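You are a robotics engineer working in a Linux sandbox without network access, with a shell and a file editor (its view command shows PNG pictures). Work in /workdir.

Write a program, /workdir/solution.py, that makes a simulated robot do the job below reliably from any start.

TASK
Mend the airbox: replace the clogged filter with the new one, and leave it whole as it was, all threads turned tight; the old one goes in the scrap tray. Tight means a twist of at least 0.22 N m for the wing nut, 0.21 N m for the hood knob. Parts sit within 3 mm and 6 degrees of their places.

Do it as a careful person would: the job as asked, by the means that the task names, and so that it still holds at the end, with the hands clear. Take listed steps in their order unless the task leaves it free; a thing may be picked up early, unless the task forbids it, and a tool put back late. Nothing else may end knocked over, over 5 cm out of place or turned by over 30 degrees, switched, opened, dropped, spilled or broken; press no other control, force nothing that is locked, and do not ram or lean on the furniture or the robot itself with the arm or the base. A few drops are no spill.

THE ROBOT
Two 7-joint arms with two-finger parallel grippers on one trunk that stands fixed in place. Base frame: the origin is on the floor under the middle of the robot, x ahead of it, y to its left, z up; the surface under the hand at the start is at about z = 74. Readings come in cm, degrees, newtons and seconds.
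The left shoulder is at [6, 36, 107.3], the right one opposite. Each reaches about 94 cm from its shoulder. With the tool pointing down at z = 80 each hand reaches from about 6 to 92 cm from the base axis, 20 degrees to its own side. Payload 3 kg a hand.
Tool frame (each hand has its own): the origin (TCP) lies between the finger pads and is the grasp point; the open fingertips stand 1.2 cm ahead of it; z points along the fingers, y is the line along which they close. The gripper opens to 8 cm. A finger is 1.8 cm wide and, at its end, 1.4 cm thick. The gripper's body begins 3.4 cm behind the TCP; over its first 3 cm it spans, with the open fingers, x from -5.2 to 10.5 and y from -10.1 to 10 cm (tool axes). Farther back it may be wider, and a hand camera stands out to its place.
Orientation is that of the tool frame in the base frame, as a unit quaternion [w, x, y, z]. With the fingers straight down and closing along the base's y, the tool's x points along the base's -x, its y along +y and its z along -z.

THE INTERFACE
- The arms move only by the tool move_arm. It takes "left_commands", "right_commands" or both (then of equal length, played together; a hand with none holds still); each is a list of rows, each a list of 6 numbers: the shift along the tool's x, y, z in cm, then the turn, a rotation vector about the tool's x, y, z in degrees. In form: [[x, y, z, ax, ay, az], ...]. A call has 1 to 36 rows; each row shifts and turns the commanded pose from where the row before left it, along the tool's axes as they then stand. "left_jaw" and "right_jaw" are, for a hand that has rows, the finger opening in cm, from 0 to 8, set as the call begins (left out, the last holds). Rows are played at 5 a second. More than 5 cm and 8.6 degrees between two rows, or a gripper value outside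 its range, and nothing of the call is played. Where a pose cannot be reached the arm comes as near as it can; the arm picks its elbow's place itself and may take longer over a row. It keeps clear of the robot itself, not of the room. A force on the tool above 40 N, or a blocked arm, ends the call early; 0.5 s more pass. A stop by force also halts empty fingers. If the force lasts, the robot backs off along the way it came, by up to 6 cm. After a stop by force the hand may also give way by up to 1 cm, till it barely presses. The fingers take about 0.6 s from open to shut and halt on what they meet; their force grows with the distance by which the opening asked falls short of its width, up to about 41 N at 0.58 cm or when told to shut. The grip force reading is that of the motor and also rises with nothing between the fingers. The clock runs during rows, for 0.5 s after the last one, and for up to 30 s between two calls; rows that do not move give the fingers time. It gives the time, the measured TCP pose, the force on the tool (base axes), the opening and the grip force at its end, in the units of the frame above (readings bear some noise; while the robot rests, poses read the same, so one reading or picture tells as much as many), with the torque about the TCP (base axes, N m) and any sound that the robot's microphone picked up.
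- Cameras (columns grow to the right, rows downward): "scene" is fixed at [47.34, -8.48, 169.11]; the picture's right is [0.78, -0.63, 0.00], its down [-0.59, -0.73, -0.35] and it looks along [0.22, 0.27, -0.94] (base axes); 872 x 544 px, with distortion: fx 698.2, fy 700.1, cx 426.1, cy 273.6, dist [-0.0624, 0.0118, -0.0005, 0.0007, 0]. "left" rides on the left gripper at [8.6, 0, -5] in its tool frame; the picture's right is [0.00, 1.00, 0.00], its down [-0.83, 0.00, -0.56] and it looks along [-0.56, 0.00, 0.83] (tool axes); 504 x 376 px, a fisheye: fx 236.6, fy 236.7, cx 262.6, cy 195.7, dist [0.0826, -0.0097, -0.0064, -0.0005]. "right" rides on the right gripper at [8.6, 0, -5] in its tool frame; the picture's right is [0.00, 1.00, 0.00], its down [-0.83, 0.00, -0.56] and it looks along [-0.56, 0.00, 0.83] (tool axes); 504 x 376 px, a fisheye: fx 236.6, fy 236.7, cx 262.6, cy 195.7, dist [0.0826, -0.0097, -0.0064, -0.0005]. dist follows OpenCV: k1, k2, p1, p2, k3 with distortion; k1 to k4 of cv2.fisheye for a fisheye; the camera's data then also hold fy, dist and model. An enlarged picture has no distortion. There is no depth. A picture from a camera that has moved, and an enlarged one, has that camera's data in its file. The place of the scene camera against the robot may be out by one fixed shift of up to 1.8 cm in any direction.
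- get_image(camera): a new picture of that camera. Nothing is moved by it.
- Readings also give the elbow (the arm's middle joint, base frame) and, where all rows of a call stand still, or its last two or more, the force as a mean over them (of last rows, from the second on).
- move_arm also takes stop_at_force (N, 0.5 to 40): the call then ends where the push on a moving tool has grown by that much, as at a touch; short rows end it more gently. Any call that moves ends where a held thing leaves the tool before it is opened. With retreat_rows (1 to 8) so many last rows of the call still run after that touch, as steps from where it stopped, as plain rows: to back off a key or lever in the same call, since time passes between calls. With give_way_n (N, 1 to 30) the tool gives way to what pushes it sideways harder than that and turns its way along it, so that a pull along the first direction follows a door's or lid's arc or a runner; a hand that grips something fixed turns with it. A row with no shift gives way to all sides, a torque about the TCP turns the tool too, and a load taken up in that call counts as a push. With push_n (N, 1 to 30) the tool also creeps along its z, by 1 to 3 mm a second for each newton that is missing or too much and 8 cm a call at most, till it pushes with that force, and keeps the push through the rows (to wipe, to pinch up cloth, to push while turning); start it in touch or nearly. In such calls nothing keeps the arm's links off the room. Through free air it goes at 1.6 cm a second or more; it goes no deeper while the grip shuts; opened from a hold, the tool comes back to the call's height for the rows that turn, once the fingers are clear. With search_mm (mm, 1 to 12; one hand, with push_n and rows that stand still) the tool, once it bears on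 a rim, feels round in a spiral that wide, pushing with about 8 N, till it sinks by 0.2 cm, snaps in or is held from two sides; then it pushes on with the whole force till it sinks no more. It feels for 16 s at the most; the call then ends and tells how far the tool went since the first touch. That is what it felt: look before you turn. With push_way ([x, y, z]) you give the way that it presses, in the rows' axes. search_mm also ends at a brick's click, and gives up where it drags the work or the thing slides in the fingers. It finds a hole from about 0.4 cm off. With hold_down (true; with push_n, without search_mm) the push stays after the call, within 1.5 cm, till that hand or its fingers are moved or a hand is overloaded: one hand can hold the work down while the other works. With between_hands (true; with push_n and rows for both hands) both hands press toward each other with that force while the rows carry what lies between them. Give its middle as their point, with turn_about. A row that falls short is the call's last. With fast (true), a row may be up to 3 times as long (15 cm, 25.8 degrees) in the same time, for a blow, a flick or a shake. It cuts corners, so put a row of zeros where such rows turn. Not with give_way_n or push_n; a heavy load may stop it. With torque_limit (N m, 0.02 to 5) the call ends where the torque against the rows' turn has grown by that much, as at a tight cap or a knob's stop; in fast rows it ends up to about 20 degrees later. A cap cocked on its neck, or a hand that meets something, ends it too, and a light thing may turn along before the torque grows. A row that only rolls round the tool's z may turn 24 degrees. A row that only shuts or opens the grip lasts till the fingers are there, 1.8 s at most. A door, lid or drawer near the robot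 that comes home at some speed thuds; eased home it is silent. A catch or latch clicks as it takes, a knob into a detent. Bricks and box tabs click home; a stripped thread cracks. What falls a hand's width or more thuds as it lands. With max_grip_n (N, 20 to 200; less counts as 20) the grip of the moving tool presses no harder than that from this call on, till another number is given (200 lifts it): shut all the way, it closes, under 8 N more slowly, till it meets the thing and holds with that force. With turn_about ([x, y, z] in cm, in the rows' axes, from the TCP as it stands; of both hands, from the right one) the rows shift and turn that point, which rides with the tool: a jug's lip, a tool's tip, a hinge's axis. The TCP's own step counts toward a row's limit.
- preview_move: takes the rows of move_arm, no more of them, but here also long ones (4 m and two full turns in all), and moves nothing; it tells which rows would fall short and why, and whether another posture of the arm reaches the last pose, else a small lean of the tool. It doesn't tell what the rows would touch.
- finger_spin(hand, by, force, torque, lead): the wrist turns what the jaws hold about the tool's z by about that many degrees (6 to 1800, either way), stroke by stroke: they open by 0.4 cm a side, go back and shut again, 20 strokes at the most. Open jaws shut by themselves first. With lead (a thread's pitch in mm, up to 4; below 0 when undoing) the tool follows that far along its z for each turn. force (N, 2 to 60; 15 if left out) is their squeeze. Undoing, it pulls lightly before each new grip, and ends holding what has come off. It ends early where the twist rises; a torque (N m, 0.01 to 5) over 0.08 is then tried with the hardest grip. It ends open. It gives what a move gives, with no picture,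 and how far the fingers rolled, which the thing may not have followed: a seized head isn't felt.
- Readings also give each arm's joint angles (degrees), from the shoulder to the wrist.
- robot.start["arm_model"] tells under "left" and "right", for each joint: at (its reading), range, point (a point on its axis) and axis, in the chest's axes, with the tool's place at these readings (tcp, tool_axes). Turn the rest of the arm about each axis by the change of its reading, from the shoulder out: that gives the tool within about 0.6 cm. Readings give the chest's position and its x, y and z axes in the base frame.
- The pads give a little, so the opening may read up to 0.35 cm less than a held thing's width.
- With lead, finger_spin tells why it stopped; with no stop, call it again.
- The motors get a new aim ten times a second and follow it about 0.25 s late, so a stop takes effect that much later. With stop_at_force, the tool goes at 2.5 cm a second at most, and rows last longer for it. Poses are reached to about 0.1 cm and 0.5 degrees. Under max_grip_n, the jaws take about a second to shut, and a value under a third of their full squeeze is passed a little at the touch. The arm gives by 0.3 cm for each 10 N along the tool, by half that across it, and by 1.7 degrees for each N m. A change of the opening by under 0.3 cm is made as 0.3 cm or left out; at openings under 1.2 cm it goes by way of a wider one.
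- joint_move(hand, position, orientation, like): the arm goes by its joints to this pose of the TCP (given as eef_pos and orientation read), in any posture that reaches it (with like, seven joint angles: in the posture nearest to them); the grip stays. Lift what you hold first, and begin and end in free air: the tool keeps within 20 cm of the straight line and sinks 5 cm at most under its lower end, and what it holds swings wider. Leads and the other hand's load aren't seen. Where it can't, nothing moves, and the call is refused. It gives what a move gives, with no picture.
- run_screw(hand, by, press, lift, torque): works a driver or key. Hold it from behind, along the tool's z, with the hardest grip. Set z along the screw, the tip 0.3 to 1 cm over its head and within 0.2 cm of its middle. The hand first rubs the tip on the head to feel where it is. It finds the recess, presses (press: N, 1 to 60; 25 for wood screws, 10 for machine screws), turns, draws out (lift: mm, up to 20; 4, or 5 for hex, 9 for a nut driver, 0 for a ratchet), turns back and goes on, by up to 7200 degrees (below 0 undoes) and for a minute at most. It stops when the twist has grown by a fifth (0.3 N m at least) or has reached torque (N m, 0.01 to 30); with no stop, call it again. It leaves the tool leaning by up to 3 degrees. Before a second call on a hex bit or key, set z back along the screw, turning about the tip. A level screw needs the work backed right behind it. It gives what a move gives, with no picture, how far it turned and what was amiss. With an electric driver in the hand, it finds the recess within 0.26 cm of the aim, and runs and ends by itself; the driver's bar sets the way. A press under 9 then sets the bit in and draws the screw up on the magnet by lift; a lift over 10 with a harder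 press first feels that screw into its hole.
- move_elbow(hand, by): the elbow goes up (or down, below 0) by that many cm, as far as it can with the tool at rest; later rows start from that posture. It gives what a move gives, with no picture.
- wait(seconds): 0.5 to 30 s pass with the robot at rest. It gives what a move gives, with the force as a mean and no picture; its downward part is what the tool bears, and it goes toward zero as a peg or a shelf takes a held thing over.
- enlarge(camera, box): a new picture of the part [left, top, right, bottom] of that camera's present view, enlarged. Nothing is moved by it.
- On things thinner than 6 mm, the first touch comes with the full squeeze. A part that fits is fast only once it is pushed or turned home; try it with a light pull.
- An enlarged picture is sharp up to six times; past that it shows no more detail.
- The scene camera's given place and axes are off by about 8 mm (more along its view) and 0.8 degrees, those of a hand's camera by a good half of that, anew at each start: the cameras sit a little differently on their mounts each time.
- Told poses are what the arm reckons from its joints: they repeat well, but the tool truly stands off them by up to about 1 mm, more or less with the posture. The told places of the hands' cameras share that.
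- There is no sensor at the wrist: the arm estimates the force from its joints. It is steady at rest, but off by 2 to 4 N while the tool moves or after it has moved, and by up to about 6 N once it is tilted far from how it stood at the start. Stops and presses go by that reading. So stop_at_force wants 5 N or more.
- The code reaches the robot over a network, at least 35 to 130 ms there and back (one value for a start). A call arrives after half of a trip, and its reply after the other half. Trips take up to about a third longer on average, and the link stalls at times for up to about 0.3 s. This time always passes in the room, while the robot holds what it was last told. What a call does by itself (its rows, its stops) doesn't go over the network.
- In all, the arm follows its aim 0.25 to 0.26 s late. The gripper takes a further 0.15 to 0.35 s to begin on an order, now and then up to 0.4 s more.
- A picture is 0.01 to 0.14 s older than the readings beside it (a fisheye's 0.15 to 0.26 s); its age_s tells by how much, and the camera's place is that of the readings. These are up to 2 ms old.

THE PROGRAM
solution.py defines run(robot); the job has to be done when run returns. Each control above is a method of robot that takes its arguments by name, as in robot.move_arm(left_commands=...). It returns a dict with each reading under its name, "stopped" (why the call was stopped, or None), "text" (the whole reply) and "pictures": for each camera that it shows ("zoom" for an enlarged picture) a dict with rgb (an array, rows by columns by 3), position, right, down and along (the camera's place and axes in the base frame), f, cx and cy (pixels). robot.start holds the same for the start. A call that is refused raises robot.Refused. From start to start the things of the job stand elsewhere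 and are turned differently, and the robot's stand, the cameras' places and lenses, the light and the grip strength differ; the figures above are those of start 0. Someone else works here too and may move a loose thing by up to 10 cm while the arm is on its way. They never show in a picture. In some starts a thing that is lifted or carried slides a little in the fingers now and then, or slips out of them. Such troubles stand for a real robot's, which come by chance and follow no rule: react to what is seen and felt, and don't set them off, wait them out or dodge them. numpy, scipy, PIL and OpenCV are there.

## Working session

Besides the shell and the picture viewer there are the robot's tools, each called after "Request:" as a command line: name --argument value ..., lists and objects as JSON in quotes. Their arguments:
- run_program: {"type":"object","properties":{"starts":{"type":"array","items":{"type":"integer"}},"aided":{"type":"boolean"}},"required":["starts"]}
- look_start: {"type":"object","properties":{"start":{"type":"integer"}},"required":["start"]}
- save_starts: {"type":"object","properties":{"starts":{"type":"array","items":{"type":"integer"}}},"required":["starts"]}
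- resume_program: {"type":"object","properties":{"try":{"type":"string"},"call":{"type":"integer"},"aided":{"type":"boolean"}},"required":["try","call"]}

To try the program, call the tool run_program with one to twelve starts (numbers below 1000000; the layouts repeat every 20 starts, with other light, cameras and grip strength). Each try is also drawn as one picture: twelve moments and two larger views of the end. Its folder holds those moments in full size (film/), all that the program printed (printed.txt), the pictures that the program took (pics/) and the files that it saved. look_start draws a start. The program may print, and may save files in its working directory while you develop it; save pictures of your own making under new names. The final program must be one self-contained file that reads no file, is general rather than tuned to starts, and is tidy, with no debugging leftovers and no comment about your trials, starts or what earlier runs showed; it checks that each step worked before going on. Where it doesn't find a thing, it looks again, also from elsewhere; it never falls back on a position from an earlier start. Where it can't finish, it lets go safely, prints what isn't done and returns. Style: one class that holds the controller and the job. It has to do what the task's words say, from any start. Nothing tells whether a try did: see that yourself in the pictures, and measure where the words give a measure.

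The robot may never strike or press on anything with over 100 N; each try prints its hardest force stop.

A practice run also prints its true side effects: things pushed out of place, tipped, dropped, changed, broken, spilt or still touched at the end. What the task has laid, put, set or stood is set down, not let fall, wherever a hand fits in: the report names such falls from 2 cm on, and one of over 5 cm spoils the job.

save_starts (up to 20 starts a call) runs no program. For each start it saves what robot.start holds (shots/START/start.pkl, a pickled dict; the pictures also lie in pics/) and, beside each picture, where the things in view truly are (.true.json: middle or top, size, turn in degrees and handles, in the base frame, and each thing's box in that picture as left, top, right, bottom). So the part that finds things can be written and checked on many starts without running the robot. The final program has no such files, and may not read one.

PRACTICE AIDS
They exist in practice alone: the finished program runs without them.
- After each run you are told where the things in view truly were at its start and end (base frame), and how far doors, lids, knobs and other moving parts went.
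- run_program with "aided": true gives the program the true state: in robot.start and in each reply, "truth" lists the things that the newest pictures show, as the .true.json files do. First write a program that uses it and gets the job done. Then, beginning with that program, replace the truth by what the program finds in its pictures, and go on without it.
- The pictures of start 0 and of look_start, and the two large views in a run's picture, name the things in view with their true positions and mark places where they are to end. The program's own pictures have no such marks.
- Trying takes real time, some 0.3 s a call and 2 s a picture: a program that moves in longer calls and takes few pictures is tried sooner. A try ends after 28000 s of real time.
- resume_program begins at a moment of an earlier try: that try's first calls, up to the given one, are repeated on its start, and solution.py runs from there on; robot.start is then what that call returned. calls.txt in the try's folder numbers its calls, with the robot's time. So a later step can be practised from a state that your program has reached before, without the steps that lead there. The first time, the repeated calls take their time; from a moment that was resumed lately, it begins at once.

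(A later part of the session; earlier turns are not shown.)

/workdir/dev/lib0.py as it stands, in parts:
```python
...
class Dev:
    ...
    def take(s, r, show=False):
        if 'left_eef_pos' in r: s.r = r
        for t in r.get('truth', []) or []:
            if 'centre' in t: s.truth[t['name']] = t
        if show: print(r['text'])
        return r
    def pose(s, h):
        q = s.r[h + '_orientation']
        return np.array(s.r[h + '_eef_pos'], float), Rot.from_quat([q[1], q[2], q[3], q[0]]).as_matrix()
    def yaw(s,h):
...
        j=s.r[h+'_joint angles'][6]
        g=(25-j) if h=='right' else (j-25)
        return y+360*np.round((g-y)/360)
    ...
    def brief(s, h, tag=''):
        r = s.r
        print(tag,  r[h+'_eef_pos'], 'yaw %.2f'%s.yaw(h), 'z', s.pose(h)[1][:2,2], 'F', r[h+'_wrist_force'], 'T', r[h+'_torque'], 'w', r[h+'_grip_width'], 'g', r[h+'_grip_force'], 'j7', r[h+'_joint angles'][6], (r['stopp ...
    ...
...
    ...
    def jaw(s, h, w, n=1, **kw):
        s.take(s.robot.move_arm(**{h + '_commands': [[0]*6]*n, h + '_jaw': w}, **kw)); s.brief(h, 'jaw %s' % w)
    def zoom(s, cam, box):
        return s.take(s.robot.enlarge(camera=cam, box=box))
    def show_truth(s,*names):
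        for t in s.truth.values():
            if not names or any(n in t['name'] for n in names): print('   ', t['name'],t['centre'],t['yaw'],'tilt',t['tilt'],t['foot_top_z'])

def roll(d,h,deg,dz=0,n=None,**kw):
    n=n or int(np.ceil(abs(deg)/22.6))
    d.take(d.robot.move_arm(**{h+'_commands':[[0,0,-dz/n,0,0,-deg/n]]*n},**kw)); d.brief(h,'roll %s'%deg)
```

Request:
resume_program --try "015_start5" --call 341 --aided true

```text
start 5: the program crashed; ended at 736 s after 17 calls; force stops 1, the hardest at 40 N; side effects: air new is still touched; picture: runs/016_start5/film.png
truly, at the start (base frame, cm): new filter middle [65.3, -22.0, 77.7], turned -179.0 degrees; red airbox hood middle [60.0, -10.0, 83.5], turned -90.0 degrees; hood knob middle [60.0, -10.0, 88.4], turned -90.0 degrees; scrap tray top [62.5, 11.5, 75.8], turned -90.0 degrees; airbox base middle [60.0, -10.0, 81.9], turned -90.0 degrees; airbox board middle [55.5, -10.0, 75.2], turned -90.0 degrees; scrap tray middle [62.5, 11.5, 76.8], turned -90.0 degrees
truly, at the end (base frame, cm): new filter middle [59.9, -10.0, 81.9], turned -90.0 degrees; filter retaining plate middle [60.1, -9.9, 84.6], turned -91.0 degrees; red airbox hood middle [47.3, 4.2, 79.3], turned -68.0 degrees; wing nut middle [60.1, -10.0, 86.1], turned -173.0 degrees; hood knob middle [47.8, -13.0, 76.3], turned -98.0 degrees; clogged filter middle [62.5, 11.8, 78.1], turned -90.0 degrees; scrap tray top [62.5, 11.5, 75.8], turned -90.0 degrees; airbox board middle [55.5, -10.0, 75.2], turned -90.0 degrees; airbox base middle [60.1, -10.0, 81.9], turned -90.0 degrees; scrap tray middle [62.5, 11.5, 76.8], turned -90.0 degrees; airbox leaflet middle [87.1, -5.4, 87.3], turned -87.0 degrees
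[-0.08, 0.03, 0.09] w 7.98 g 0.0 j7 -33.3  
jaw 0 [51.33, 3.45, 81.54] yaw 91.94 z [ 0.001 -0.004] F [0.8, -0.2, 2.6] T [0.01, 0.08, 0.05] w 5.77 g 37.1 j7 -33.3  
go [51.3  3.4 96. ] [51.3, 3.32, 96.06] yaw 91.94 z [0.001 0.007] F [-1.3, 0.6, 0.4] T [0.02, -0.01, -0.03] w 3.54 g 0.0 j7 -41.6 stopped in row 4 (right hand): the held thing left the tool; the comma 
go [ 60 -10  96] [60.0, -10.0, 96.03] yaw 90.16 z [-0.003 -0.   ] F [-0.2, 0.4, 1.5] T [-0.04, -0.14, 0.0] w 0.0 g 25.2 j7 -56.4  
go [ 60.  -10.   95.5] [60.01, -10.0, 95.47] yaw 90.16 z [0.004 0.001] F [-2.4, -1.1, 1.6] T [0.2, -0.31, 0.04] w 0.0 g 25.1 j7 -56.0  
    red airbox hood [47.3, 4.2, 79.3] -68.0 tilt 0 [75.4, 83.3]
    hood knob [47.8, -13.0, 76.3] -98.0 tilt 0 [75.4, 77.2]
go [ 60 -10  91] [60.05, -9.99, 92.71] yaw 90.08 z [-0.001 -0.001] F [-0.7, 2.2, 0.1] T [-0.16, -0.08, 0.04] w 0.0 g 25.3 j7 -54.7 stopped in row 9 (right hand): the force on the tool changed by as muc 
go [ 60.  -10.   85.2] [60.05, -9.98, 89.66] yaw 90.08 z [-0.001 -0.001] F [-1.7, -0.2, 1.1] T [-0.1, -0.23, 0.07] w 0.0 g 25.2 j7 -53.2 stopped in row 15 (right hand): the force on the tool changed by as mu 
    red airbox hood [47.3, 4.2, 79.3] -68.0 tilt 0 [75.4, 83.3]
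    hood knob [47.8, -13.0, 76.3] -98.0 tilt 0 [75.4, 77.2]
jaw 8 [60.05, -9.99, 89.66] yaw 89.68 z [-0.001 -0.001] F [-1.9, 0.8, 3.0] T [-0.19, -0.26, 0.07] w 7.96 g 0.1 j7 -52.9  
go [ 60 -10  94] [59.97, -9.97, 93.98] yaw 90.16 z [0.006 0.003] F [0.9, -0.7, -1.2] T [0.06, -0.01, 0.05] w 7.96 g 0.0 j7 -55.3  
go [ 47.8 -13.   94. ] [47.78, -13.13, 94.05] yaw 90.16 z [ 0. -0.] F [-0.8, 1.6, -0.6] T [0.01, -0.18, 0.0] w 4.97 g 0.0 j7 -61.9  
go [ 47.8 -13.   78. ] [47.87, -12.89, 79.9] yaw 89.84 z [ 0.006 -0.003] F [-1.1, -0.2, 0.4] T [0.16, -0.09, 0.17] w 4.97 g 0.0 j7 -42.8 stopped in row 5 (right hand): the force on the tool passed its limit  
Traceback (most recent call last):
  File "solution.py", line 78, in run
    d.jaw(h,8); d.go(h,[bx,by,94],90); d.go(h,[47.8,-13,94],90,jaw=5); d.go(h,[47.8,-13,78],90); d.go(h,[47.8,-13,76.85],90); d.jaw(h,0)
                                                                       ~~~~^^^^^^^^^^^^^^^^^^^^
  File "solution.py", line 49, in go
    raise RuntimeError('short')
RuntimeError: short
```

```bash
cd /workdir; cat runs/016_start5/printed.txt | cut -c1-150 | grep -v '^go.* $' | grep -v '^jaw ' | grep -v '^roll '| head -44
```

```text
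    red airbox hood [48.0, -2.0, 79.3] -88.0 tilt 0 [75.4, 83.3]
    hood knob [47.8, -13.0, 76.3] -98.0 tilt 0 [75.4, 77.2]
    red airbox hood [51.3, 3.4, 79.3] -88.0 tilt 0 [75.4, 83.3]
    hood knob [47.8, -13.0, 76.3] -98.0 tilt 0 [75.4, 77.2]
go [51.3  3.4 96. ] [51.3, 3.32, 96.06] yaw 91.94 z [0.001 0.007] F [-1.3, 0.6, 0.4] T [0.02, -0.01, -0.03] w 3.54 g 0.0 j7 -41.6 stopped in row 4 (ri
    red airbox hood [47.3, 4.2, 79.3] -68.0 tilt 0 [75.4, 83.3]
    hood knob [47.8, -13.0, 76.3] -98.0 tilt 0 [75.4, 77.2]
go [ 60 -10  91] [60.05, -9.99, 92.71] yaw 90.08 z [-0.001 -0.001] F [-0.7, 2.2, 0.1] T [-0.16, -0.08, 0.04] w 0.0 g 25.3 j7 -54.7 stopped in row 9 (r
go [ 60.  -10.   85.2] [60.05, -9.98, 89.66] yaw 90.08 z [-0.001 -0.001] F [-1.7, -0.2, 1.1] T [-0.1, -0.23, 0.07] w 0.0 g 25.2 j7 -53.2 stopped in ro
    red airbox hood [47.3, 4.2, 79.3] -68.0 tilt 0 [75.4, 83.3]
    hood knob [47.8, -13.0, 76.3] -98.0 tilt 0 [75.4, 77.2]
go [ 47.8 -13.   78. ] [47.87, -12.89, 79.9] yaw 89.84 z [ 0.006 -0.003] F [-1.1, -0.2, 0.4] T [0.16, -0.09, 0.17] w 4.97 g 0.0 j7 -42.8 stopped in ro
Traceback (most recent call last):
  File "solution.py", line 78, in run
    d.jaw(h,8); d.go(h,[bx,by,94],90); d.go(h,[47.8,-13,94],90,jaw=5); d.go(h,[47.8,-13,78],90); d.go(h,[47.8,-13,76.85],90); d.jaw(h,0)
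                                                                       ~~~~^^^^^^^^^^^^^^^^^^^^
  File "solution.py", line 49, in go
    raise RuntimeError('short')
RuntimeError: short
```

```bash
cd /workdir; ls; ls dev runs shots | head -100; cat dev/lib0.py; cat dev/e11.py; cat dev/mont.py
```

```text
dev
pics
runs
shots
solution.py
start0
dev:
e1.py
e10.py
e11.py
e2.py
e3.py
e4.py
e5.py
e6.py
e7.py
e8.py
e9.py
lib0.py
mont.py

runs:
002_start4
003_start5
004_start5
005_start5
006_start5
007_start5
008_start5
009_start5
010_start5
011_start5
012_start5
013_start5
014_start5
015_start5
016_start5

shots:
0
1
10
11
12
13
14
15
16
17
18
19
2
3
4
5
6
7
8
9
import numpy as np, json, pickle, time
from scipy.spatial.transform import Rotation as Rot
T0=time.time()
np.set_printoptions(precision=3, suppress=True, linewidth=200)
R0 = np.diag([-1., 1., -1.])
def down(yaw,lean=0): return Rot.from_euler('z', yaw, degrees=True).as_matrix() @ R0 @ Rot.from_euler('y',-lean,degrees=True).as_matrix()
class Dev:
    def __init__(s, robot):
        s.robot = robot; s.r = robot.start; s.truth = {}; s.n=0; s.take(robot.start)
        if 'left_eef_pos' not in s.r: s.take(robot.wait(seconds=0.5))
    def take(s, r, show=False):
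        if 'left_eef_pos' in r: s.r = r
        for t in r.get('truth', []) or []:
            if 'centre' in t: s.truth[t['name']] = t
        if show: print(r['text'])
        return r
    def pose(s, h):
        q = s.r[h + '_orientation']
        return np.array(s.r[h + '_eef_pos'], float), Rot.from_quat([q[1], q[2], q[3], q[0]]).as_matrix()
    def yaw(s,h):
        R=s.pose(h)[1]; y=np.degrees(np.arctan2(-R[0,1],R[1,1]))
        j=s.r[h+'_joint angles'][6]
        g=(25-j) if h=='right' else (j-25)
        return y+360*np.round((g-y)/360)
    def lean(s,h):
        R=s.pose(h)[1]; return np.degrees(np.arctan2(-R[2,0],-R[2,2]))
    def brief(s, h, tag=''):
        r = s.r
        print(tag,  r[h+'_eef_pos'], 'yaw %.2f'%s.yaw(h), 'z', s.pose(h)[1][:2,2], 'F', r[h+'_wrist_force'], 'T', r[h+'_torque'], 'w', r[h+'_grip_width'], 'g', r[h+'_grip_force'], 'j7', r[h+'_joint angles'][6], (r['stopped'] or '')[:70], r.get('heard',''))
    def rows(s, h, p, yaw, lean, step=4.0, turn=8.0):
        p0, Ra = s.pose(h); y0=s.yaw(h); l0=s.lean(h)
        d = np.asarray(p, float) - p0
        n = int(max(1, np.ceil(np.linalg.norm(d) / step), np.ceil(np.hypot(yaw-y0,lean-l0) / turn)))
        out = []
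        for i in range(n):
            Rb = down(y0+(yaw-y0)*(i+1)/n, l0+(lean-l0)*(i+1)/n)
            out.append([float(v) for v in list(Ra.T @ d / n) + list(Rot.from_matrix(Ra.T@Rb).as_rotvec(degrees=True))])
            Ra=Rb
        return out
    def go(s, h, p, yaw=None, jaw=None, step=4.0, lean=0, **kw):
        if yaw is None: yaw=s.yaw(h)
        rows = s.rows(h, p, yaw, lean, step)
        if jaw is not None: kw[h + '_jaw'] = jaw
        while rows:
            s.take(s.robot.move_arm(**{h + '_commands': rows[:36]}, **kw)); rows = rows[36:]
            if s.r['stopped']: break
        s.brief(h, 'go %s' % np.array(p))
        if 'stop_at_force' not in kw and np.linalg.norm(s.pose(h)[0]-p)>0.8:
            raise RuntimeError('short')
        return s.r
    def jaw(s, h, w, n=1, **kw):
        s.take(s.robot.move_arm(**{h + '_commands': [[0]*6]*n, h + '_jaw': w}, **kw)); s.brief(h, 'jaw %s' % w)
    def zoom(s, cam, box):
        return s.take(s.robot.enlarge(camera=cam, box=box))
    def show_truth(s,*names):
        for t in s.truth.values():
            if not names or any(n in t['name'] for n in names): print('   ', t['name'],t['centre'],t['yaw'],'tilt',t['tilt'],t['foot_top_z'])

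def roll(d,h,deg,dz=0,n=None,**kw):
    n=n or int(np.ceil(abs(deg)/22.6))
    d.take(d.robot.move_arm(**{h+'_commands':[[0,0,-dz/n,0,0,-deg/n]]*n},**kw)); d.brief(h,'roll %s'%deg)
def run(robot):
    d = Dev(robot); h='right'
    bx,by=60,-10
    def st(tag):
        t=d.truth; r=d.r
        print(tag,'%.1f'%d.yaw(h), 'z',r['right_eef_pos'][2],'Tz',r['right_torque'][2], r['right_grip_width'], 'knob',t['hood knob']['yaw'],t['hood knob']['foot_top_z'],t['hood knob']['tilt'],'hood',t['red airbox hood']['yaw'],'base',t['airbox base']['yaw'],t['airbox base']['tilt'], (r['stopped'] or '')[:70], r.get('heard',''))
    d.take(robot.get_image(camera=h)); d.show_truth('hood')
    t=d.truth['red airbox hood']; x,y=t['centre'][:2]; w=t['yaw']+180
    d.go(h,[x,y,88],w); d.take(robot.get_image(camera=h)); d.show_truth('hood')
    t=d.truth['red airbox hood']; x,y=t['centre'][:2]; w=t['yaw']+180
    d.go(h,[x,y,88],w); d.go(h,[x,y,81.6],w); d.jaw(h,0)
    d.go(h,[x,y,96],w); d.go(h,[bx,by,96],90); d.go(h,[bx,by,95.5],90)
    d.zoom(h, [140,130,380,370]); d.show_truth('hood')
    d.go(h,[bx,by,91],90,step=0.4,stop_at_force=6)
    d.go(h,[bx,by,85.2],90,step=0.25,stop_at_force=6)
    d.zoom(h, [140,130,380,370]); d.show_truth('hood')
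    d.jaw(h,8); d.go(h,[bx,by,94],90); d.go(h,[47.8,-13,94],90,jaw=5); d.go(h,[47.8,-13,78],90); d.go(h,[47.8,-13,76.85],90); d.jaw(h,0)
    d.go(h,[47.8,-13,91],90); d.go(h,[bx,by,91],200); d.go(h,[bx,by,90.5],200)
    d.zoom(h, [160,180,360,360]); d.show_truth('knob')
    d.go(h,[bx,by,89],200,step=0.15,stop_at_force=6); st('set')
    z=d.pose(h)[0][2]
    for i in range(9):
        roll(d,h,-240,-0.053); st('stroke')
        d.jaw(h,4.2); roll(d,h,200-d.yaw(h)); z=max(z-0.053,88.95); d.go(h,[bx,by,z],200); d.jaw(h,0)
    for i in range(3):
        for j in range(12):
            d.take(robot.move_arm(right_commands=[[0,0,0,0,0,5]]*4)); st('on')
        d.jaw(h,4.2); roll(d,h,200-d.yaw(h)); d.go(h,[bx,by,88.95],200); d.jaw(h,0)
import sys
from PIL import Image, ImageDraw
def mont(files, out, cols=3, w=None):
    ims=[Image.open(f).convert('RGB') for f in files]
    if w: ims=[i.resize((w,int(i.height*w/i.width))) for i in ims]
    W=max(i.width for i in ims); H=max(i.height for i in ims)
    M=Image.new('RGB',(W*min(cols,len(ims)),H*((len(ims)+cols-1)//cols)))
    for k,(i,f) in enumerate(zip(ims,files)):
        ImageDraw.Draw(i).text((3,3),f.split('/')[-1],fill=(255,255,0)); M.paste(i,(W*(k%cols),H*(k//cols)))
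    M.save(out)
if __name__=='__main__':
    cols=int(sys.argv[1]); w=int(sys.argv[2]) or None
    mont(sys.argv[3:],'/tmp/m.png',cols,w)
```

```bash
cd /workdir; ls shots/5 shots/5/pics; cat shots/5/pics/*scene*.true.json | head -150; cat shots/5/pics/000_scene.json 2>/dev/null
```

```text
shots/5:
pics
start.pkl

shots/5/pics:
000_left.json
000_left.png
000_left.true.json
000_right.json
000_right.png
000_right.true.json
000_scene.json
000_scene.png
000_scene.true.json
{"time_s": 0.0, "things": [{"name": "new filter", "centre": [65.3, -22.0, 77.7], "size": [8.2, 4.4, 4.6], "yaw": -179.0, "tilt": 0, "foot_top_z": [75.4, 80.0], "box": [559, 253, 609, 320]}, {"name": "red airbox hood", "centre": [60.0, -10.0, 83.5], "size": [9.8, 5.8, 7.9], "yaw": -90.0, "tilt": 0, "foot_top_z": [79.6, 87.5], "box": [448, 239, 529, 311]}, {"name": "hood knob", "centre": [60.0, -10.0, 88.4], "size": [3.1, 3.1, 1.8], "yaw": -90.0, "tilt": 0, "foot_top_z": [87.5, 89.3], "box": [476, 251, 504, 279]}, {"name": "scrap tray", "top": [62.5, 11.5, 75.8], "size": [12.8, 9.8], "yaw": -90.0}, {"name": "airbox base", "centre": [60.0, -10.0, 81.9], "size": [10.7, 6.7, 13.0], "yaw": -90.0, "tilt": 0, "foot_top_z": [75.4, 88.4], "box": [445, 262, 526, 315]}, {"name": "airbox board", "centre": [55.5, -10.0, 75.2], "size": [64.0, 30.0, 2.4], "yaw": -90.0, "tilt": 0, "foot_top_z": [74.0, 76.4], "box": [207, 136, 716, 456]}, {"name": "scrap tray", "centre": [62.5, 11.5, 76.8], "size": [14.0, 11.0, 2.8], "yaw": -90.0, "tilt": 0, "foot_top_z": [75.4, 78.2], "box": [283, 153, 407, 263]}]}{"position": [38.24, -12.3, 167.57], "right": [0.4257, -0.9049, 0.0], "down": [-0.8753, -0.4118, -0.2534], "along": [0.2293, 0.1079, -0.9673], "f": 695.6, "cx": 426.1, "cy": 273.6, "fy": 697.5, "dist": [-0.0624, 0.0118, -0.0005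, 0.0007, 0], "model": "radial", "age_s": 0.11}
```

```bash
cd /workdir; python3 dev/mont.py 3 580 shots/{0,1,2,3,4,6,7,8,9}/pics/000_scene.png; ls runs/016_start5 runs/016_start5/pics runs/015_start5/pics; cat runs/016_start5/printed.txt
```

```text
runs/016_start5:
calls.txt
film
film.png
pics
printed.txt
solution.py

runs/016_start5/pics:
382_right.json
382_right.png
384_right.json
384_right.png
391_zoom.json
391_zoom.png
394_zoom.json
394_zoom.png
    red airbox hood [48.0, -2.0, 79.3] -88.0 tilt 0 [75.4, 83.3]
    hood knob [47.8, -13.0, 76.3] -98.0 tilt 0 [75.4, 77.2]
go [48. -2. 88.] [47.99, -1.92, 87.99] yaw 91.94 z [-0.001 -0.004] F [1.6, 0.9, 2.1] T [0.09, -0.01, 0.04] w 7.98 g 0.0 j7 -40.3  
    red airbox hood [51.3, 3.4, 79.3] -88.0 tilt 0 [75.4, 83.3]
    hood knob [47.8, -13.0, 76.3] -98.0 tilt 0 [75.4, 77.2]
go [51.3  3.4 88. ] [51.3, 3.31, 88.01] yaw 91.94 z [-0.001  0.004] F [-0.2, -0.3, 0.0] T [0.1, -0.23, -0.05] w 7.98 g 0.1 j7 -37.1  
go [51.3  3.4 81.6] [51.34, 3.45, 81.52] yaw 91.94 z [ 0.    -0.003] F [0.3, 0.7, 1.9] T [-0.08, 0.03, 0.09] w 7.98 g 0.0 j7 -33.3  
jaw 0 [51.33, 3.45, 81.54] yaw 91.94 z [ 0.001 -0.004] F [0.8, -0.2, 2.6] T [0.01, 0.08, 0.05] w 5.77 g 37.1 j7 -33.3  
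go [51.3  3.4 96. ] [51.3, 3.32, 96.06] yaw 91.94 z [0.001 0.007] F [-1.3, 0.6, 0.4] T [0.02, -0.01, -0.03] w 3.54 g 0.0 j7 -41.6 stopped in row 4 (right hand): the held thing left the tool; the comma 
go [ 60 -10  96] [60.0, -10.0, 96.03] yaw 90.16 z [-0.003 -0.   ] F [-0.2, 0.4, 1.5] T [-0.04, -0.14, 0.0] w 0.0 g 25.2 j7 -56.4  
go [ 60.  -10.   95.5] [60.01, -10.0, 95.47] yaw 90.16 z [0.004 0.001] F [-2.4, -1.1, 1.6] T [0.2, -0.31, 0.04] w 0.0 g 25.1 j7 -56.0  
    red airbox hood [47.3, 4.2, 79.3] -68.0 tilt 0 [75.4, 83.3]
    hood knob [47.8, -13.0, 76.3] -98.0 tilt 0 [75.4, 77.2]
go [ 60 -10  91] [60.05, -9.99, 92.71] yaw 90.08 z [-0.001 -0.001] F [-0.7, 2.2, 0.1] T [-0.16, -0.08, 0.04] w 0.0 g 25.3 j7 -54.7 stopped in row 9 (right hand): the force on the tool changed by as muc 
go [ 60.  -10.   85.2] [60.05, -9.98, 89.66] yaw 90.08 z [-0.001 -0.001] F [-1.7, -0.2, 1.1] T [-0.1, -0.23, 0.07] w 0.0 g 25.2 j7 -53.2 stopped in row 15 (right hand): the force on the tool changed by as mu 
    red airbox hood [47.3, 4.2, 79.3] -68.0 tilt 0 [75.4, 83.3]
    hood knob [47.8, -13.0, 76.3] -98.0 tilt 0 [75.4, 77.2]
jaw 8 [60.05, -9.99, 89.66] yaw 89.68 z [-0.001 -0.001] F [-1.9, 0.8, 3.0] T [-0.19, -0.26, 0.07] w 7.96 g 0.1 j7 -52.9  
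go [ 60 -10  94] [59.97, -9.97, 93.98] yaw 90.16 z [0.006 0.003] F [0.9, -0.7, -1.2] T [0.06, -0.01, 0.05] w 7.96 g 0.0 j7 -55.3  
go [ 47.8 -13.   94. ] [47.78, -13.13, 94.05] yaw 90.16 z [ 0. -0.] F [-0.8, 1.6, -0.6] T [0.01, -0.18, 0.0] w 4.97 g 0.0 j7 -61.9  
go [ 47.8 -13.   78. ] [47.87, -12.89, 79.9] yaw 89.84 z [ 0.006 -0.003] F [-1.1, -0.2, 0.4] T [0.16, -0.09, 0.17] w 4.97 g 0.0 j7 -42.8 stopped in row 5 (right hand): the force on the tool passed its limit  
Traceback (most recent call last):
  File "solution.py", line 78, in run
    d.jaw(h,8); d.go(h,[bx,by,94],90); d.go(h,[47.8,-13,94],90,jaw=5); d.go(h,[47.8,-13,78],90); d.go(h,[47.8,-13,76.85],90); d.jaw(h,0)
                                                                       ~~~~^^^^^^^^^^^^^^^^^^^^
  File "solution.py", line 49, in go
    raise RuntimeError('short')
RuntimeError: shortls: cannot access 'runs/015_start5/pics': No such file or directory
```

View /tmp/m.png

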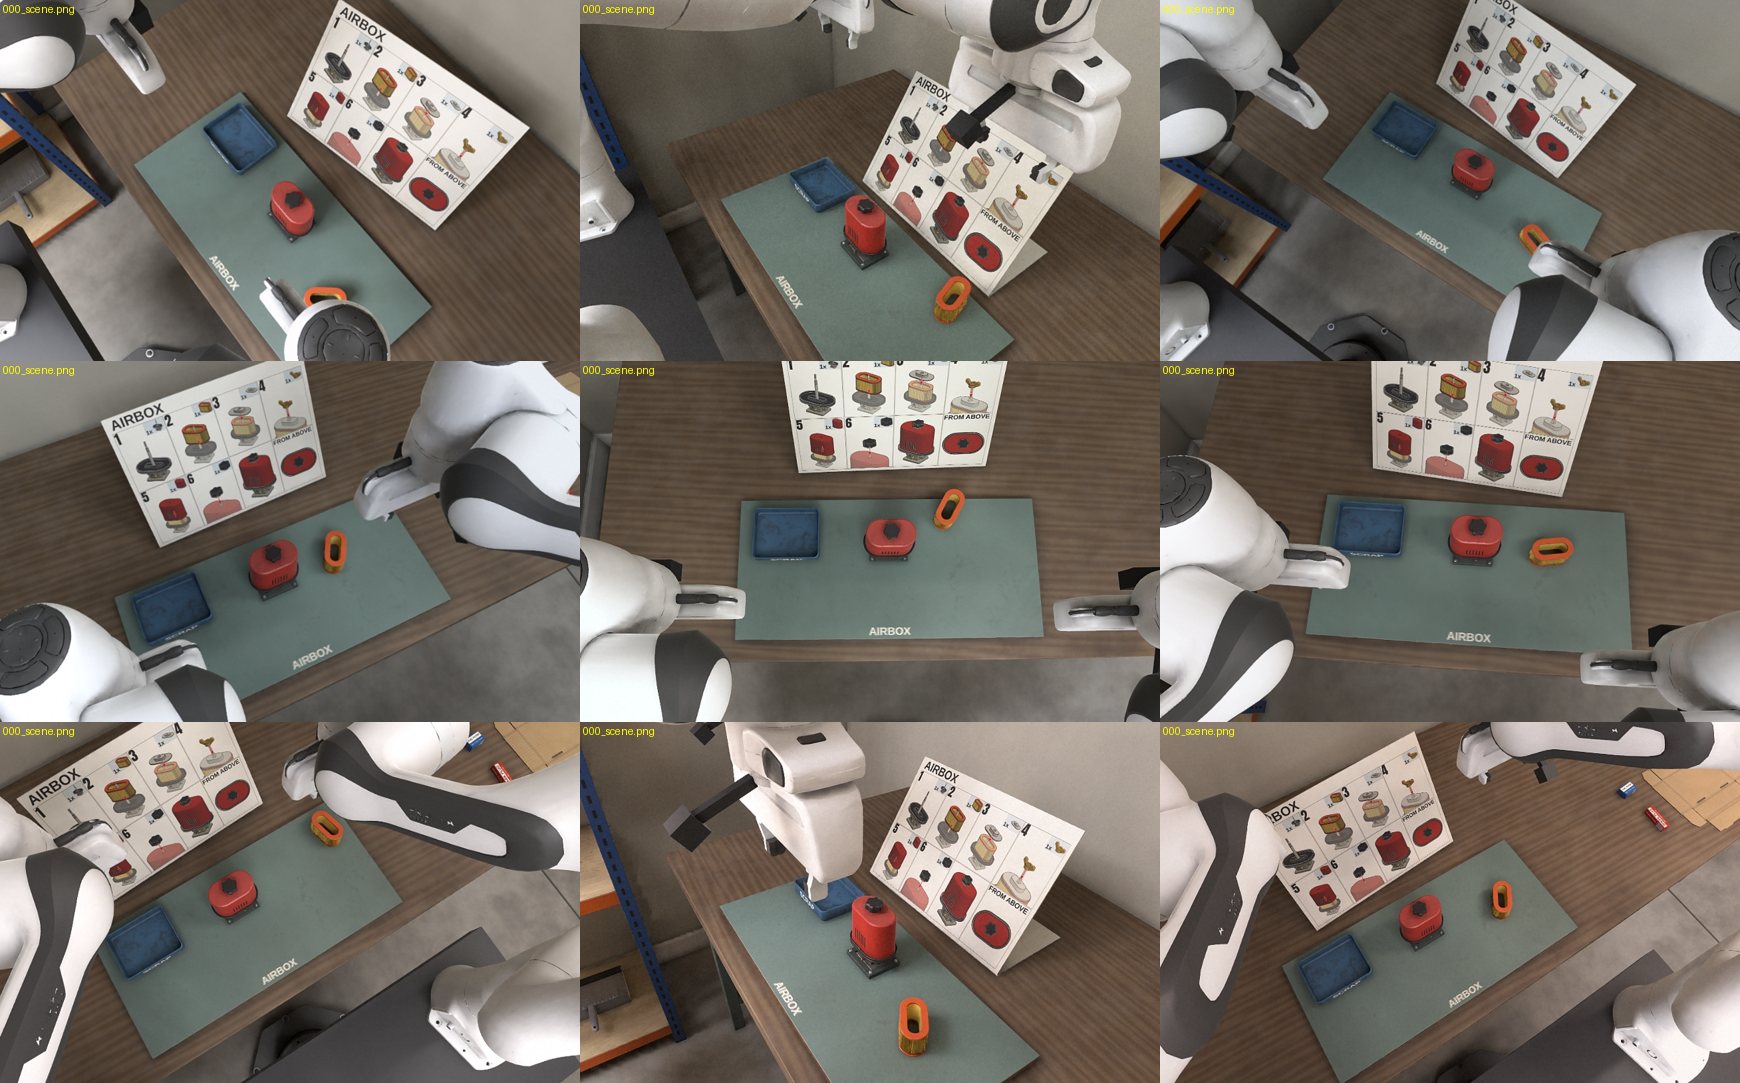

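```bash
cd /workdir; python3 - <<'E'
import json,pickle,glob
for s in range(20):
    d={}
    for f in glob.glob(f'shots/{s}/pics/*.true.json'):
        for t in json.load(open(f))['things']:
            if 'centre' in t: d[t['name']]=t
    p=pickle.load(open(f'shots/{s}/start.pkl','rb'))
    print(s,[(k[:6],v['centre'],v['yaw']) for k,v in d.items() if k in('airbox base','new filter','scrap tray','airbox board')], p['chest position'] if 'chest position' in p else '', p['left_eef_pos'],p['right_eef_pos'])
print(p.keys())
print(p['text'])
print(p['arm_model'])
E
tail -25 runs/016_start5/calls.txt
```

```text
0 [('new fi', [59.2, -7.3, 77.7], -41.0), ('airbox', [65.0, 10.0, 81.9], -90.0), ('airbox', [60.5, 10.0, 75.2], -90.0), ('scrap ', [67.5, 31.5, 76.8], -90.0)] [0.01, -0.01, 107.3] [54.02, 35.73, 114.47] [50.21, -12.6, 105.94]
1 [('new fi', [55.6, -30.3, 77.7], -164.0), ('scrap ', [52.5, 11.5, 76.8], -90.0), ('airbox', [50.0, -10.0, 81.9], -90.0)] [0.02, -0.01, 107.31] [61.29, 16.2, 110.71] [54.06, -33.64, 115.25]
2 [('new fi', [64.6, -25.8, 77.7], 70.0), ('scrap ', [72.5, 16.5, 76.8], -90.0)] [0.0, -0.01, 107.29] [52.24, 22.77, 113.78] [51.36, -31.57, 115.03]
3 [('new fi', [69.5, -8.9, 77.7], -30.0), ('scrap ', [72.5, 26.5, 76.8], -90.0), ('airbox', [70.0, 5.0, 81.9], -90.0), ('airbox', [65.5, 5.0, 75.2], -90.0)] [0.0, 0.01, 107.32] [51.31, 32.56, 106.55] [60.27, -13.23, 109.65]
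4 [('new fi', [77.3, -7.9, 77.7], 151.0), ('scrap ', [72.5, 26.5, 76.8], -90.0)] [0.0, -0.02, 107.29] [54.47, 35.41, 109.1] [52.47, -22.58, 112.16]
5 [('new fi', [65.3, -22.0, 77.7], -179.0), ('airbox', [60.0, -10.0, 81.9], -90.0), ('airbox', [55.5, -10.0, 75.2], -90.0), ('scrap ', [62.5, 11.5, 76.8], -90.0)] [-0.0, -0.01, 107.29] [63.0, 22.08, 112.23] [46.46, -24.36, 107.41]
6 [('new fi', [69.8, -25.5, 77.7], -80.0), ('scrap ', [72.5, 11.5, 76.8], -90.0), ('airbox', [70.0, -10.0, 81.9], -90.0), ('airbox', [65.5, -10.0, 75.2], -90.0)] [-0.01, 0.0, 107.31] [54.23, 16.93, 106.04] [44.84, -32.12, 105.1]
7 [('new fi', [53.6, -31.2, 77.7], 12.0), ('scrap ', [52.5, 16.5, 76.8], -90.0), ('airbox', [50.0, -5.0, 81.9], -90.0), ('airbox', [45.5, -5.0, 75.2], -90.0)] [0.0, -0.0, 107.29] [54.4, 15.35, 110.38] [50.92, -28.53, 106.58]
8 [('new fi', [65.8, -28.0, 77.7], -125.0), ('scrap ', [72.5, 11.5, 76.8], -90.0), ('airbox', [70.0, -10.0, 81.9], -90.0), ('airbox', [65.5, -10.0, 75.2], -90.0)] [0.0, -0.02, 107.31] [61.17, 12.36, 108.87] [49.32, -25.77, 112.82]
9 [('new fi', [45.7, -24.7, 77.7], -34.0), ('scrap ', [52.5, 16.5, 76.8], -90.0), ('airbox', [50.0, -5.0, 81.9], -90.0), ('airbox', [45.5, -5.0, 75.2], -90.0)] [0.02, 0.0, 107.31] [58.36, 21.43, 111.4] [57.39, -29.22, 109.3]
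10 [('new fi', [68.5, -7.7, 77.7], 99.0), ('scrap ', [62.5, 31.5, 76.8], -90.0), ('airbox', [60.0, 10.0, 81.9], -90.0), ('airbox', [55.5, 10.0, 75.2], -90.0)] [-0.0, 0.01, 107.29] [52.57, 33.71, 112.26] [57.18, -13.05, 113.88]
11 [('new fi', [64.4, -26.3, 77.7], 124.0), ('airbox', [65.0, -5.0, 81.9], -90.0), ('airbox', [60.5, -5.0, 75.2], -90.0), ('scrap ', [67.5, 16.5, 76.8], -90.0)] [-0.01, -0.0, 107.31] [59.98, 26.79, 114.23] [48.01, -19.54, 105.34]
12 [('new fi', [66.5, -15.0, 77.7], 91.0), ('scrap ', [72.5, 26.5, 76.8], -90.0)] [0.01, 0.01, 107.29] [57.32, 36.83, 112.68] [55.69, -18.07, 114.0]
13 [('new fi', [71.9, -23.2, 77.7], -97.0), ('scrap ', [72.5, 21.5, 76.8], -90.0), ('airbox', [70.0, 0.0, 81.9], -90.0), ('airbox', [65.5, 0.0, 75.2], -90.0)] [-0.02, 0.01, 107.3] [58.94, 26.53, 107.2] [63.16, -24.53, 112.6]
14 [('new fi', [57.3, -6.4, 77.7], 12.0), ('scrap ', [62.5, 31.5, 76.8], -90.0), ('airbox', [60.0, 10.0, 81.9], -90.0), ('airbox', [55.5, 10.0, 75.2], -90.0)] [-0.02, 0.01, 107.3] [54.77, 35.99, 106.53] [40.52, -6.5, 106.81]
15 [('new fi', [69.4, -7.9, 77.7], 66.0), ('scrap ', [67.5, 26.5, 76.8], -90.0), ('airbox', [65.0, 5.0, 81.9], -90.0), ('airbox', [60.5, 5.0, 75.2], -90.0)] [-0.01, 0.01, 107.3] [60.22, 25.85, 111.04] [54.9, -14.84, 114.41]
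16 [('new fi', [60.0, -15.2, 77.7], -34.0), ('scrap ', [67.5, 21.5, 76.8], -90.0), ('airbox', [65.0, 0.0, 81.9], -90.0), ('airbox', [60.5, 0.0, 75.2], -90.0)] [-0.02, 0.02, 107.31] [60.59, 32.59, 107.29] [48.05, -24.32, 105.22]
17 [('new fi', [63.6, -21.1, 77.7], 95.0), ('scrap ', [57.5, 26.5, 76.8], -90.0), ('airbox', [55.0, 5.0, 81.9], -90.0), ('airbox', [50.5, 5.0, 75.2], -90.0)] [0.0, -0.0, 107.31] [47.47, 24.1, 108.06] [55.52, -14.74, 113.28]
18 [('new fi', [56.0, -10.7, 77.7], 103.0), ('scrap ', [57.5, 26.5, 76.8], -90.0), ('airbox', [55.0, 5.0, 81.9], -90.0), ('airbox', [50.5, 5.0, 75.2], -90.0)] [0.01, -0.01, 107.3] [43.84, 26.77, 112.34] [49.8, -14.87, 113.96]
19 [('new fi', [59.0, -20.8, 77.7], 75.0), ('airbox', [50.0, -10.0, 81.9], -90.0), ('scrap ', [52.5, 11.5, 76.8], -90.0), ('airbox', [45.5, -10.0, 75.2], -90.0)] [-0.0, -0.02, 107.3] [33.26, 4.51, 113.75] [56.94, -29.39, 112.38]
dict_keys(['stopped', 'text', 't', 'left_eef_pos', 'left_orientation', 'left_wrist_force', 'left_torque', 'left_grip_width', 'left_grip_force', 'left_joint angles', 'left_elbow', 'right_eef_pos', 'right_orientation', 'right_wrist_force', 'right_torque', 'right_grip_width', 'right_grip_force', 'right_joint angles', 'right_elbow', 'chest position', 'chest axes', 'pictures', 'arm_model'])
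t: 0.0
left_eef_pos: [33.26, 4.51, 113.75]
left_orientation: [0.0, 0.0, 1.0, 0.001]
left_wrist_force: [0.0, 0.0, 0.0]
left_torque: [0.0, 0.0, 0.0]
left_grip_width: 8.01
left_grip_force: 0.1
left_joint angles: [41.9, -25.5, 6.3, 134.7, 2.8, 70.8, 46.6]
left_elbow: [0.81, 39.5, 139.32]
right_eef_pos: [56.94, -29.39, 112.38]
right_orientation: [0.0, 0.0, 1.0, 0.0]
right_wrist_force: [0.0, 0.0, 0.0]
right_torque: [0.0, 0.0, 0.0]
right_grip_width: 8.01
right_grip_force: 0.0
right_joint angles: [3.7, -7.8, 3.5, 119.7, 0.5, 68.1, 6.9]
right_elbow: [9.81, -35.3, 139.69]
chest position: [-0.0, -0.02, 107.3]
chest axes: [[1.0, 0.0, 0.0], [0.0, 1.0, 0.0], [0.0, 0.0, 1.0]]
{'left': {'at': [41.9, -25.54, 6.28, 134.72, 2.83, 70.76, 46.61], 'range': [[-164.0, 164.0], [-99.0, 99.0], [-164.0, 164.0], [6.0, 174.0], [-164.0, 164.0], [-33.0, 179.0], [-209.0, 119.0]], 'point': [[6.0, 36.0, 0.0], [6.0, 36.0, 0.0], [-4.14, 45.1, 28.51], [0.76, 39.49, 32.05], [27.23, 10.88, 27.14], [27.23, 10.88, 27.14], [33.27, 4.49, 16.44]], 'axis': [[0.0, 0.0, -1.0], [0.6678, 0.7443, 0.0], [0.321, -0.288, -0.9023], [0.7373, 0.674, 0.0472], [-0.6483, 0.686, 0.3303], [0.727, 0.6867, 0.0006], [0.0001, -0.001, 1.0]], 'slides': [False, False, False, False, False, False, False], 'tcp': [33.27, 4.5, 6.44], 'tool_axes': [[-1.0, 0.0004, 0.0001], [0.0004, 1.0, 0.001], [-0.0001, 0.001, -1.0]]}, 'right': {'at': [3.74, -7.84, 3.47, 119.71, 0.52, 68.11, 6.94], 'range': [[-164.0, 164.0], [-99.0, 99.0], [-164.0, 164.0], [6.0, 174.0], [-164.0, 164.0], [-33.0, 179.0], [-209.0, 119.0]], 'point': [[6.0, -36.0, 0.0], [6.0, -36.0, 0.0], [1.7, -36.28, 31.3], [9.81, -35.25, 32.43], [48.22, -30.47, 25.77], [48.22, -30.47, 25.77], [56.95, -29.4, 15.07]], 'axis': [[0.0, 0.0, 1.0], [-0.0652, 0.9979, 0.0], [-0.1362, -0.0089, 0.9906], [-0.1249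, 0.9921, -0.0083], [0.9211, 0.1128, -0.3727], [-0.1215, 0.9926, 0.0002], [0.0001, 0.0002, -1.0]], 'slides': [False, False, False, False, False, False, False], 'tcp': [56.95, -29.4, 5.07], 'tool_axes': [[-1.0, -0.0006, -0.0001], [-0.0006, 1.0, 0.0002], [0.0001, 0.0002, -1.0]]}}
334 704.2 s move_arm
335 705.6 s move_arm
336 707.0 s move_arm
337 708.3 s move_arm
338 709.7 s move_arm
339 710.9 s move_arm
340 711.8 s move_arm
341 715.8 s move_arm
342 715.8 s get_image
343 716.8 s move_arm
344 716.9 s get_image
345 717.8 s move_arm
346 718.8 s move_arm
347 720.5 s move_arm
348 722.1 s move_arm
349 723.4 s move_arm
350 724.2 s move_arm
351 724.2 s enlarge
352 726.7 s move_arm
353 730.3 s move_arm
354 730.3 s enlarge
355 731.7 s move_arm
356 732.7 s move_arm
357 734.0 s move_arm
358 735.8 s move_arm
```

```bash
cd /workdir; cat > dev/e12.py <<'E'
def run(robot):
    d = Dev(robot); h='right'
    bx,by=60,-10
    def st(tag):
        t=d.truth; r=d.r
        print(tag,'%.1f'%d.yaw(h), 'z',r['right_eef_pos'][2],'Tz',r['right_torque'][2], r['right_grip_width'], 'knob',t['hood knob']['yaw'],t['hood knob']['foot_top_z'],t['hood knob']['tilt'],'hood',t['red airbox hood']['yaw'],'base',t['airbox base']['yaw'],t['airbox base']['tilt'], (r['stopped'] or '')[:50], r.get('heard',''))
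    d.go(h,[47.3,4.2,94],110,jaw=8)
    for k in range(3):
        d.take(robot.get_image(camera=h)); d.show_truth('hood')
        t=d.truth['red airbox hood']; x,y=t['centre'][:2]; w=t['yaw']+180
        d.go(h,[x,y,88],w,jaw=8); d.take(robot.get_image(camera=h)); d.show_truth('hood')
        t=d.truth['red airbox hood']; x,y=t['centre'][:2]; w=t['yaw']+180
        d.go(h,[x,y,88],w); d.go(h,[x,y,81.0],w); d.jaw(h,0)
        d.take(robot.move_arm(right_commands=[[0,0,-1.5,0,0,0]]*10)); d.brief(h,'lift')
        if not d.r['stopped']: break
        d.go(h,[x,y,94],w,jaw=8)
    d.go(h,[bx,by,96],90); d.go(h,[bx,by,95.0],90)
    d.zoom(h, [140,130,380,370]); d.show_truth('hood')
    d.go(h,[bx,by,91],90,step=0.4,stop_at_force=6)
    d.go(h,[bx,by,84.6],90,step=0.25,stop_at_force=6)
    d.zoom(h, [140,130,380,370]); d.show_truth('hood')
    d.jaw(h,8); d.go(h,[bx,by,94],90); d.take(robot.get_image(camera=h)); d.go(h,[47.8,-13,94],0,jaw=5); d.take(robot.get_image(camera=h)); d.show_truth('hood')
    x,y=d.truth['hood knob']['centre'][:2]
    d.go(h,[x,y,78],0); d.go(h,[x,y,76.85],0); d.jaw(h,0)
    d.go(h,[x,y,91],0); d.go(h,[bx,by,91],200); d.go(h,[bx,by,90.5],200)
    d.zoom(h, [160,180,360,360]); d.show_truth('knob')
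    d.go(h,[bx,by,89],200,step=0.15,stop_at_force=6); st('set')
    z=d.pose(h)[0][2]
    import io,contextlib
    for i in range(9):
      with contextlib.redirect_stdout(io.StringIO()):
        roll(d,h,-240,-0.053)
      d.take(robot.get_image(camera=h)); st('stroke')
      with contextlib.redirect_stdout(io.StringIO()):
        d.jaw(h,4.2); roll(d,h,200-d.yaw(h)); z=max(z-0.053,88.95); d.go(h,[bx,by,z],200); d.jaw(h,0)
E
cat dev/lib0.py dev/e12.py > solution.py
```

```text
(no output)
```

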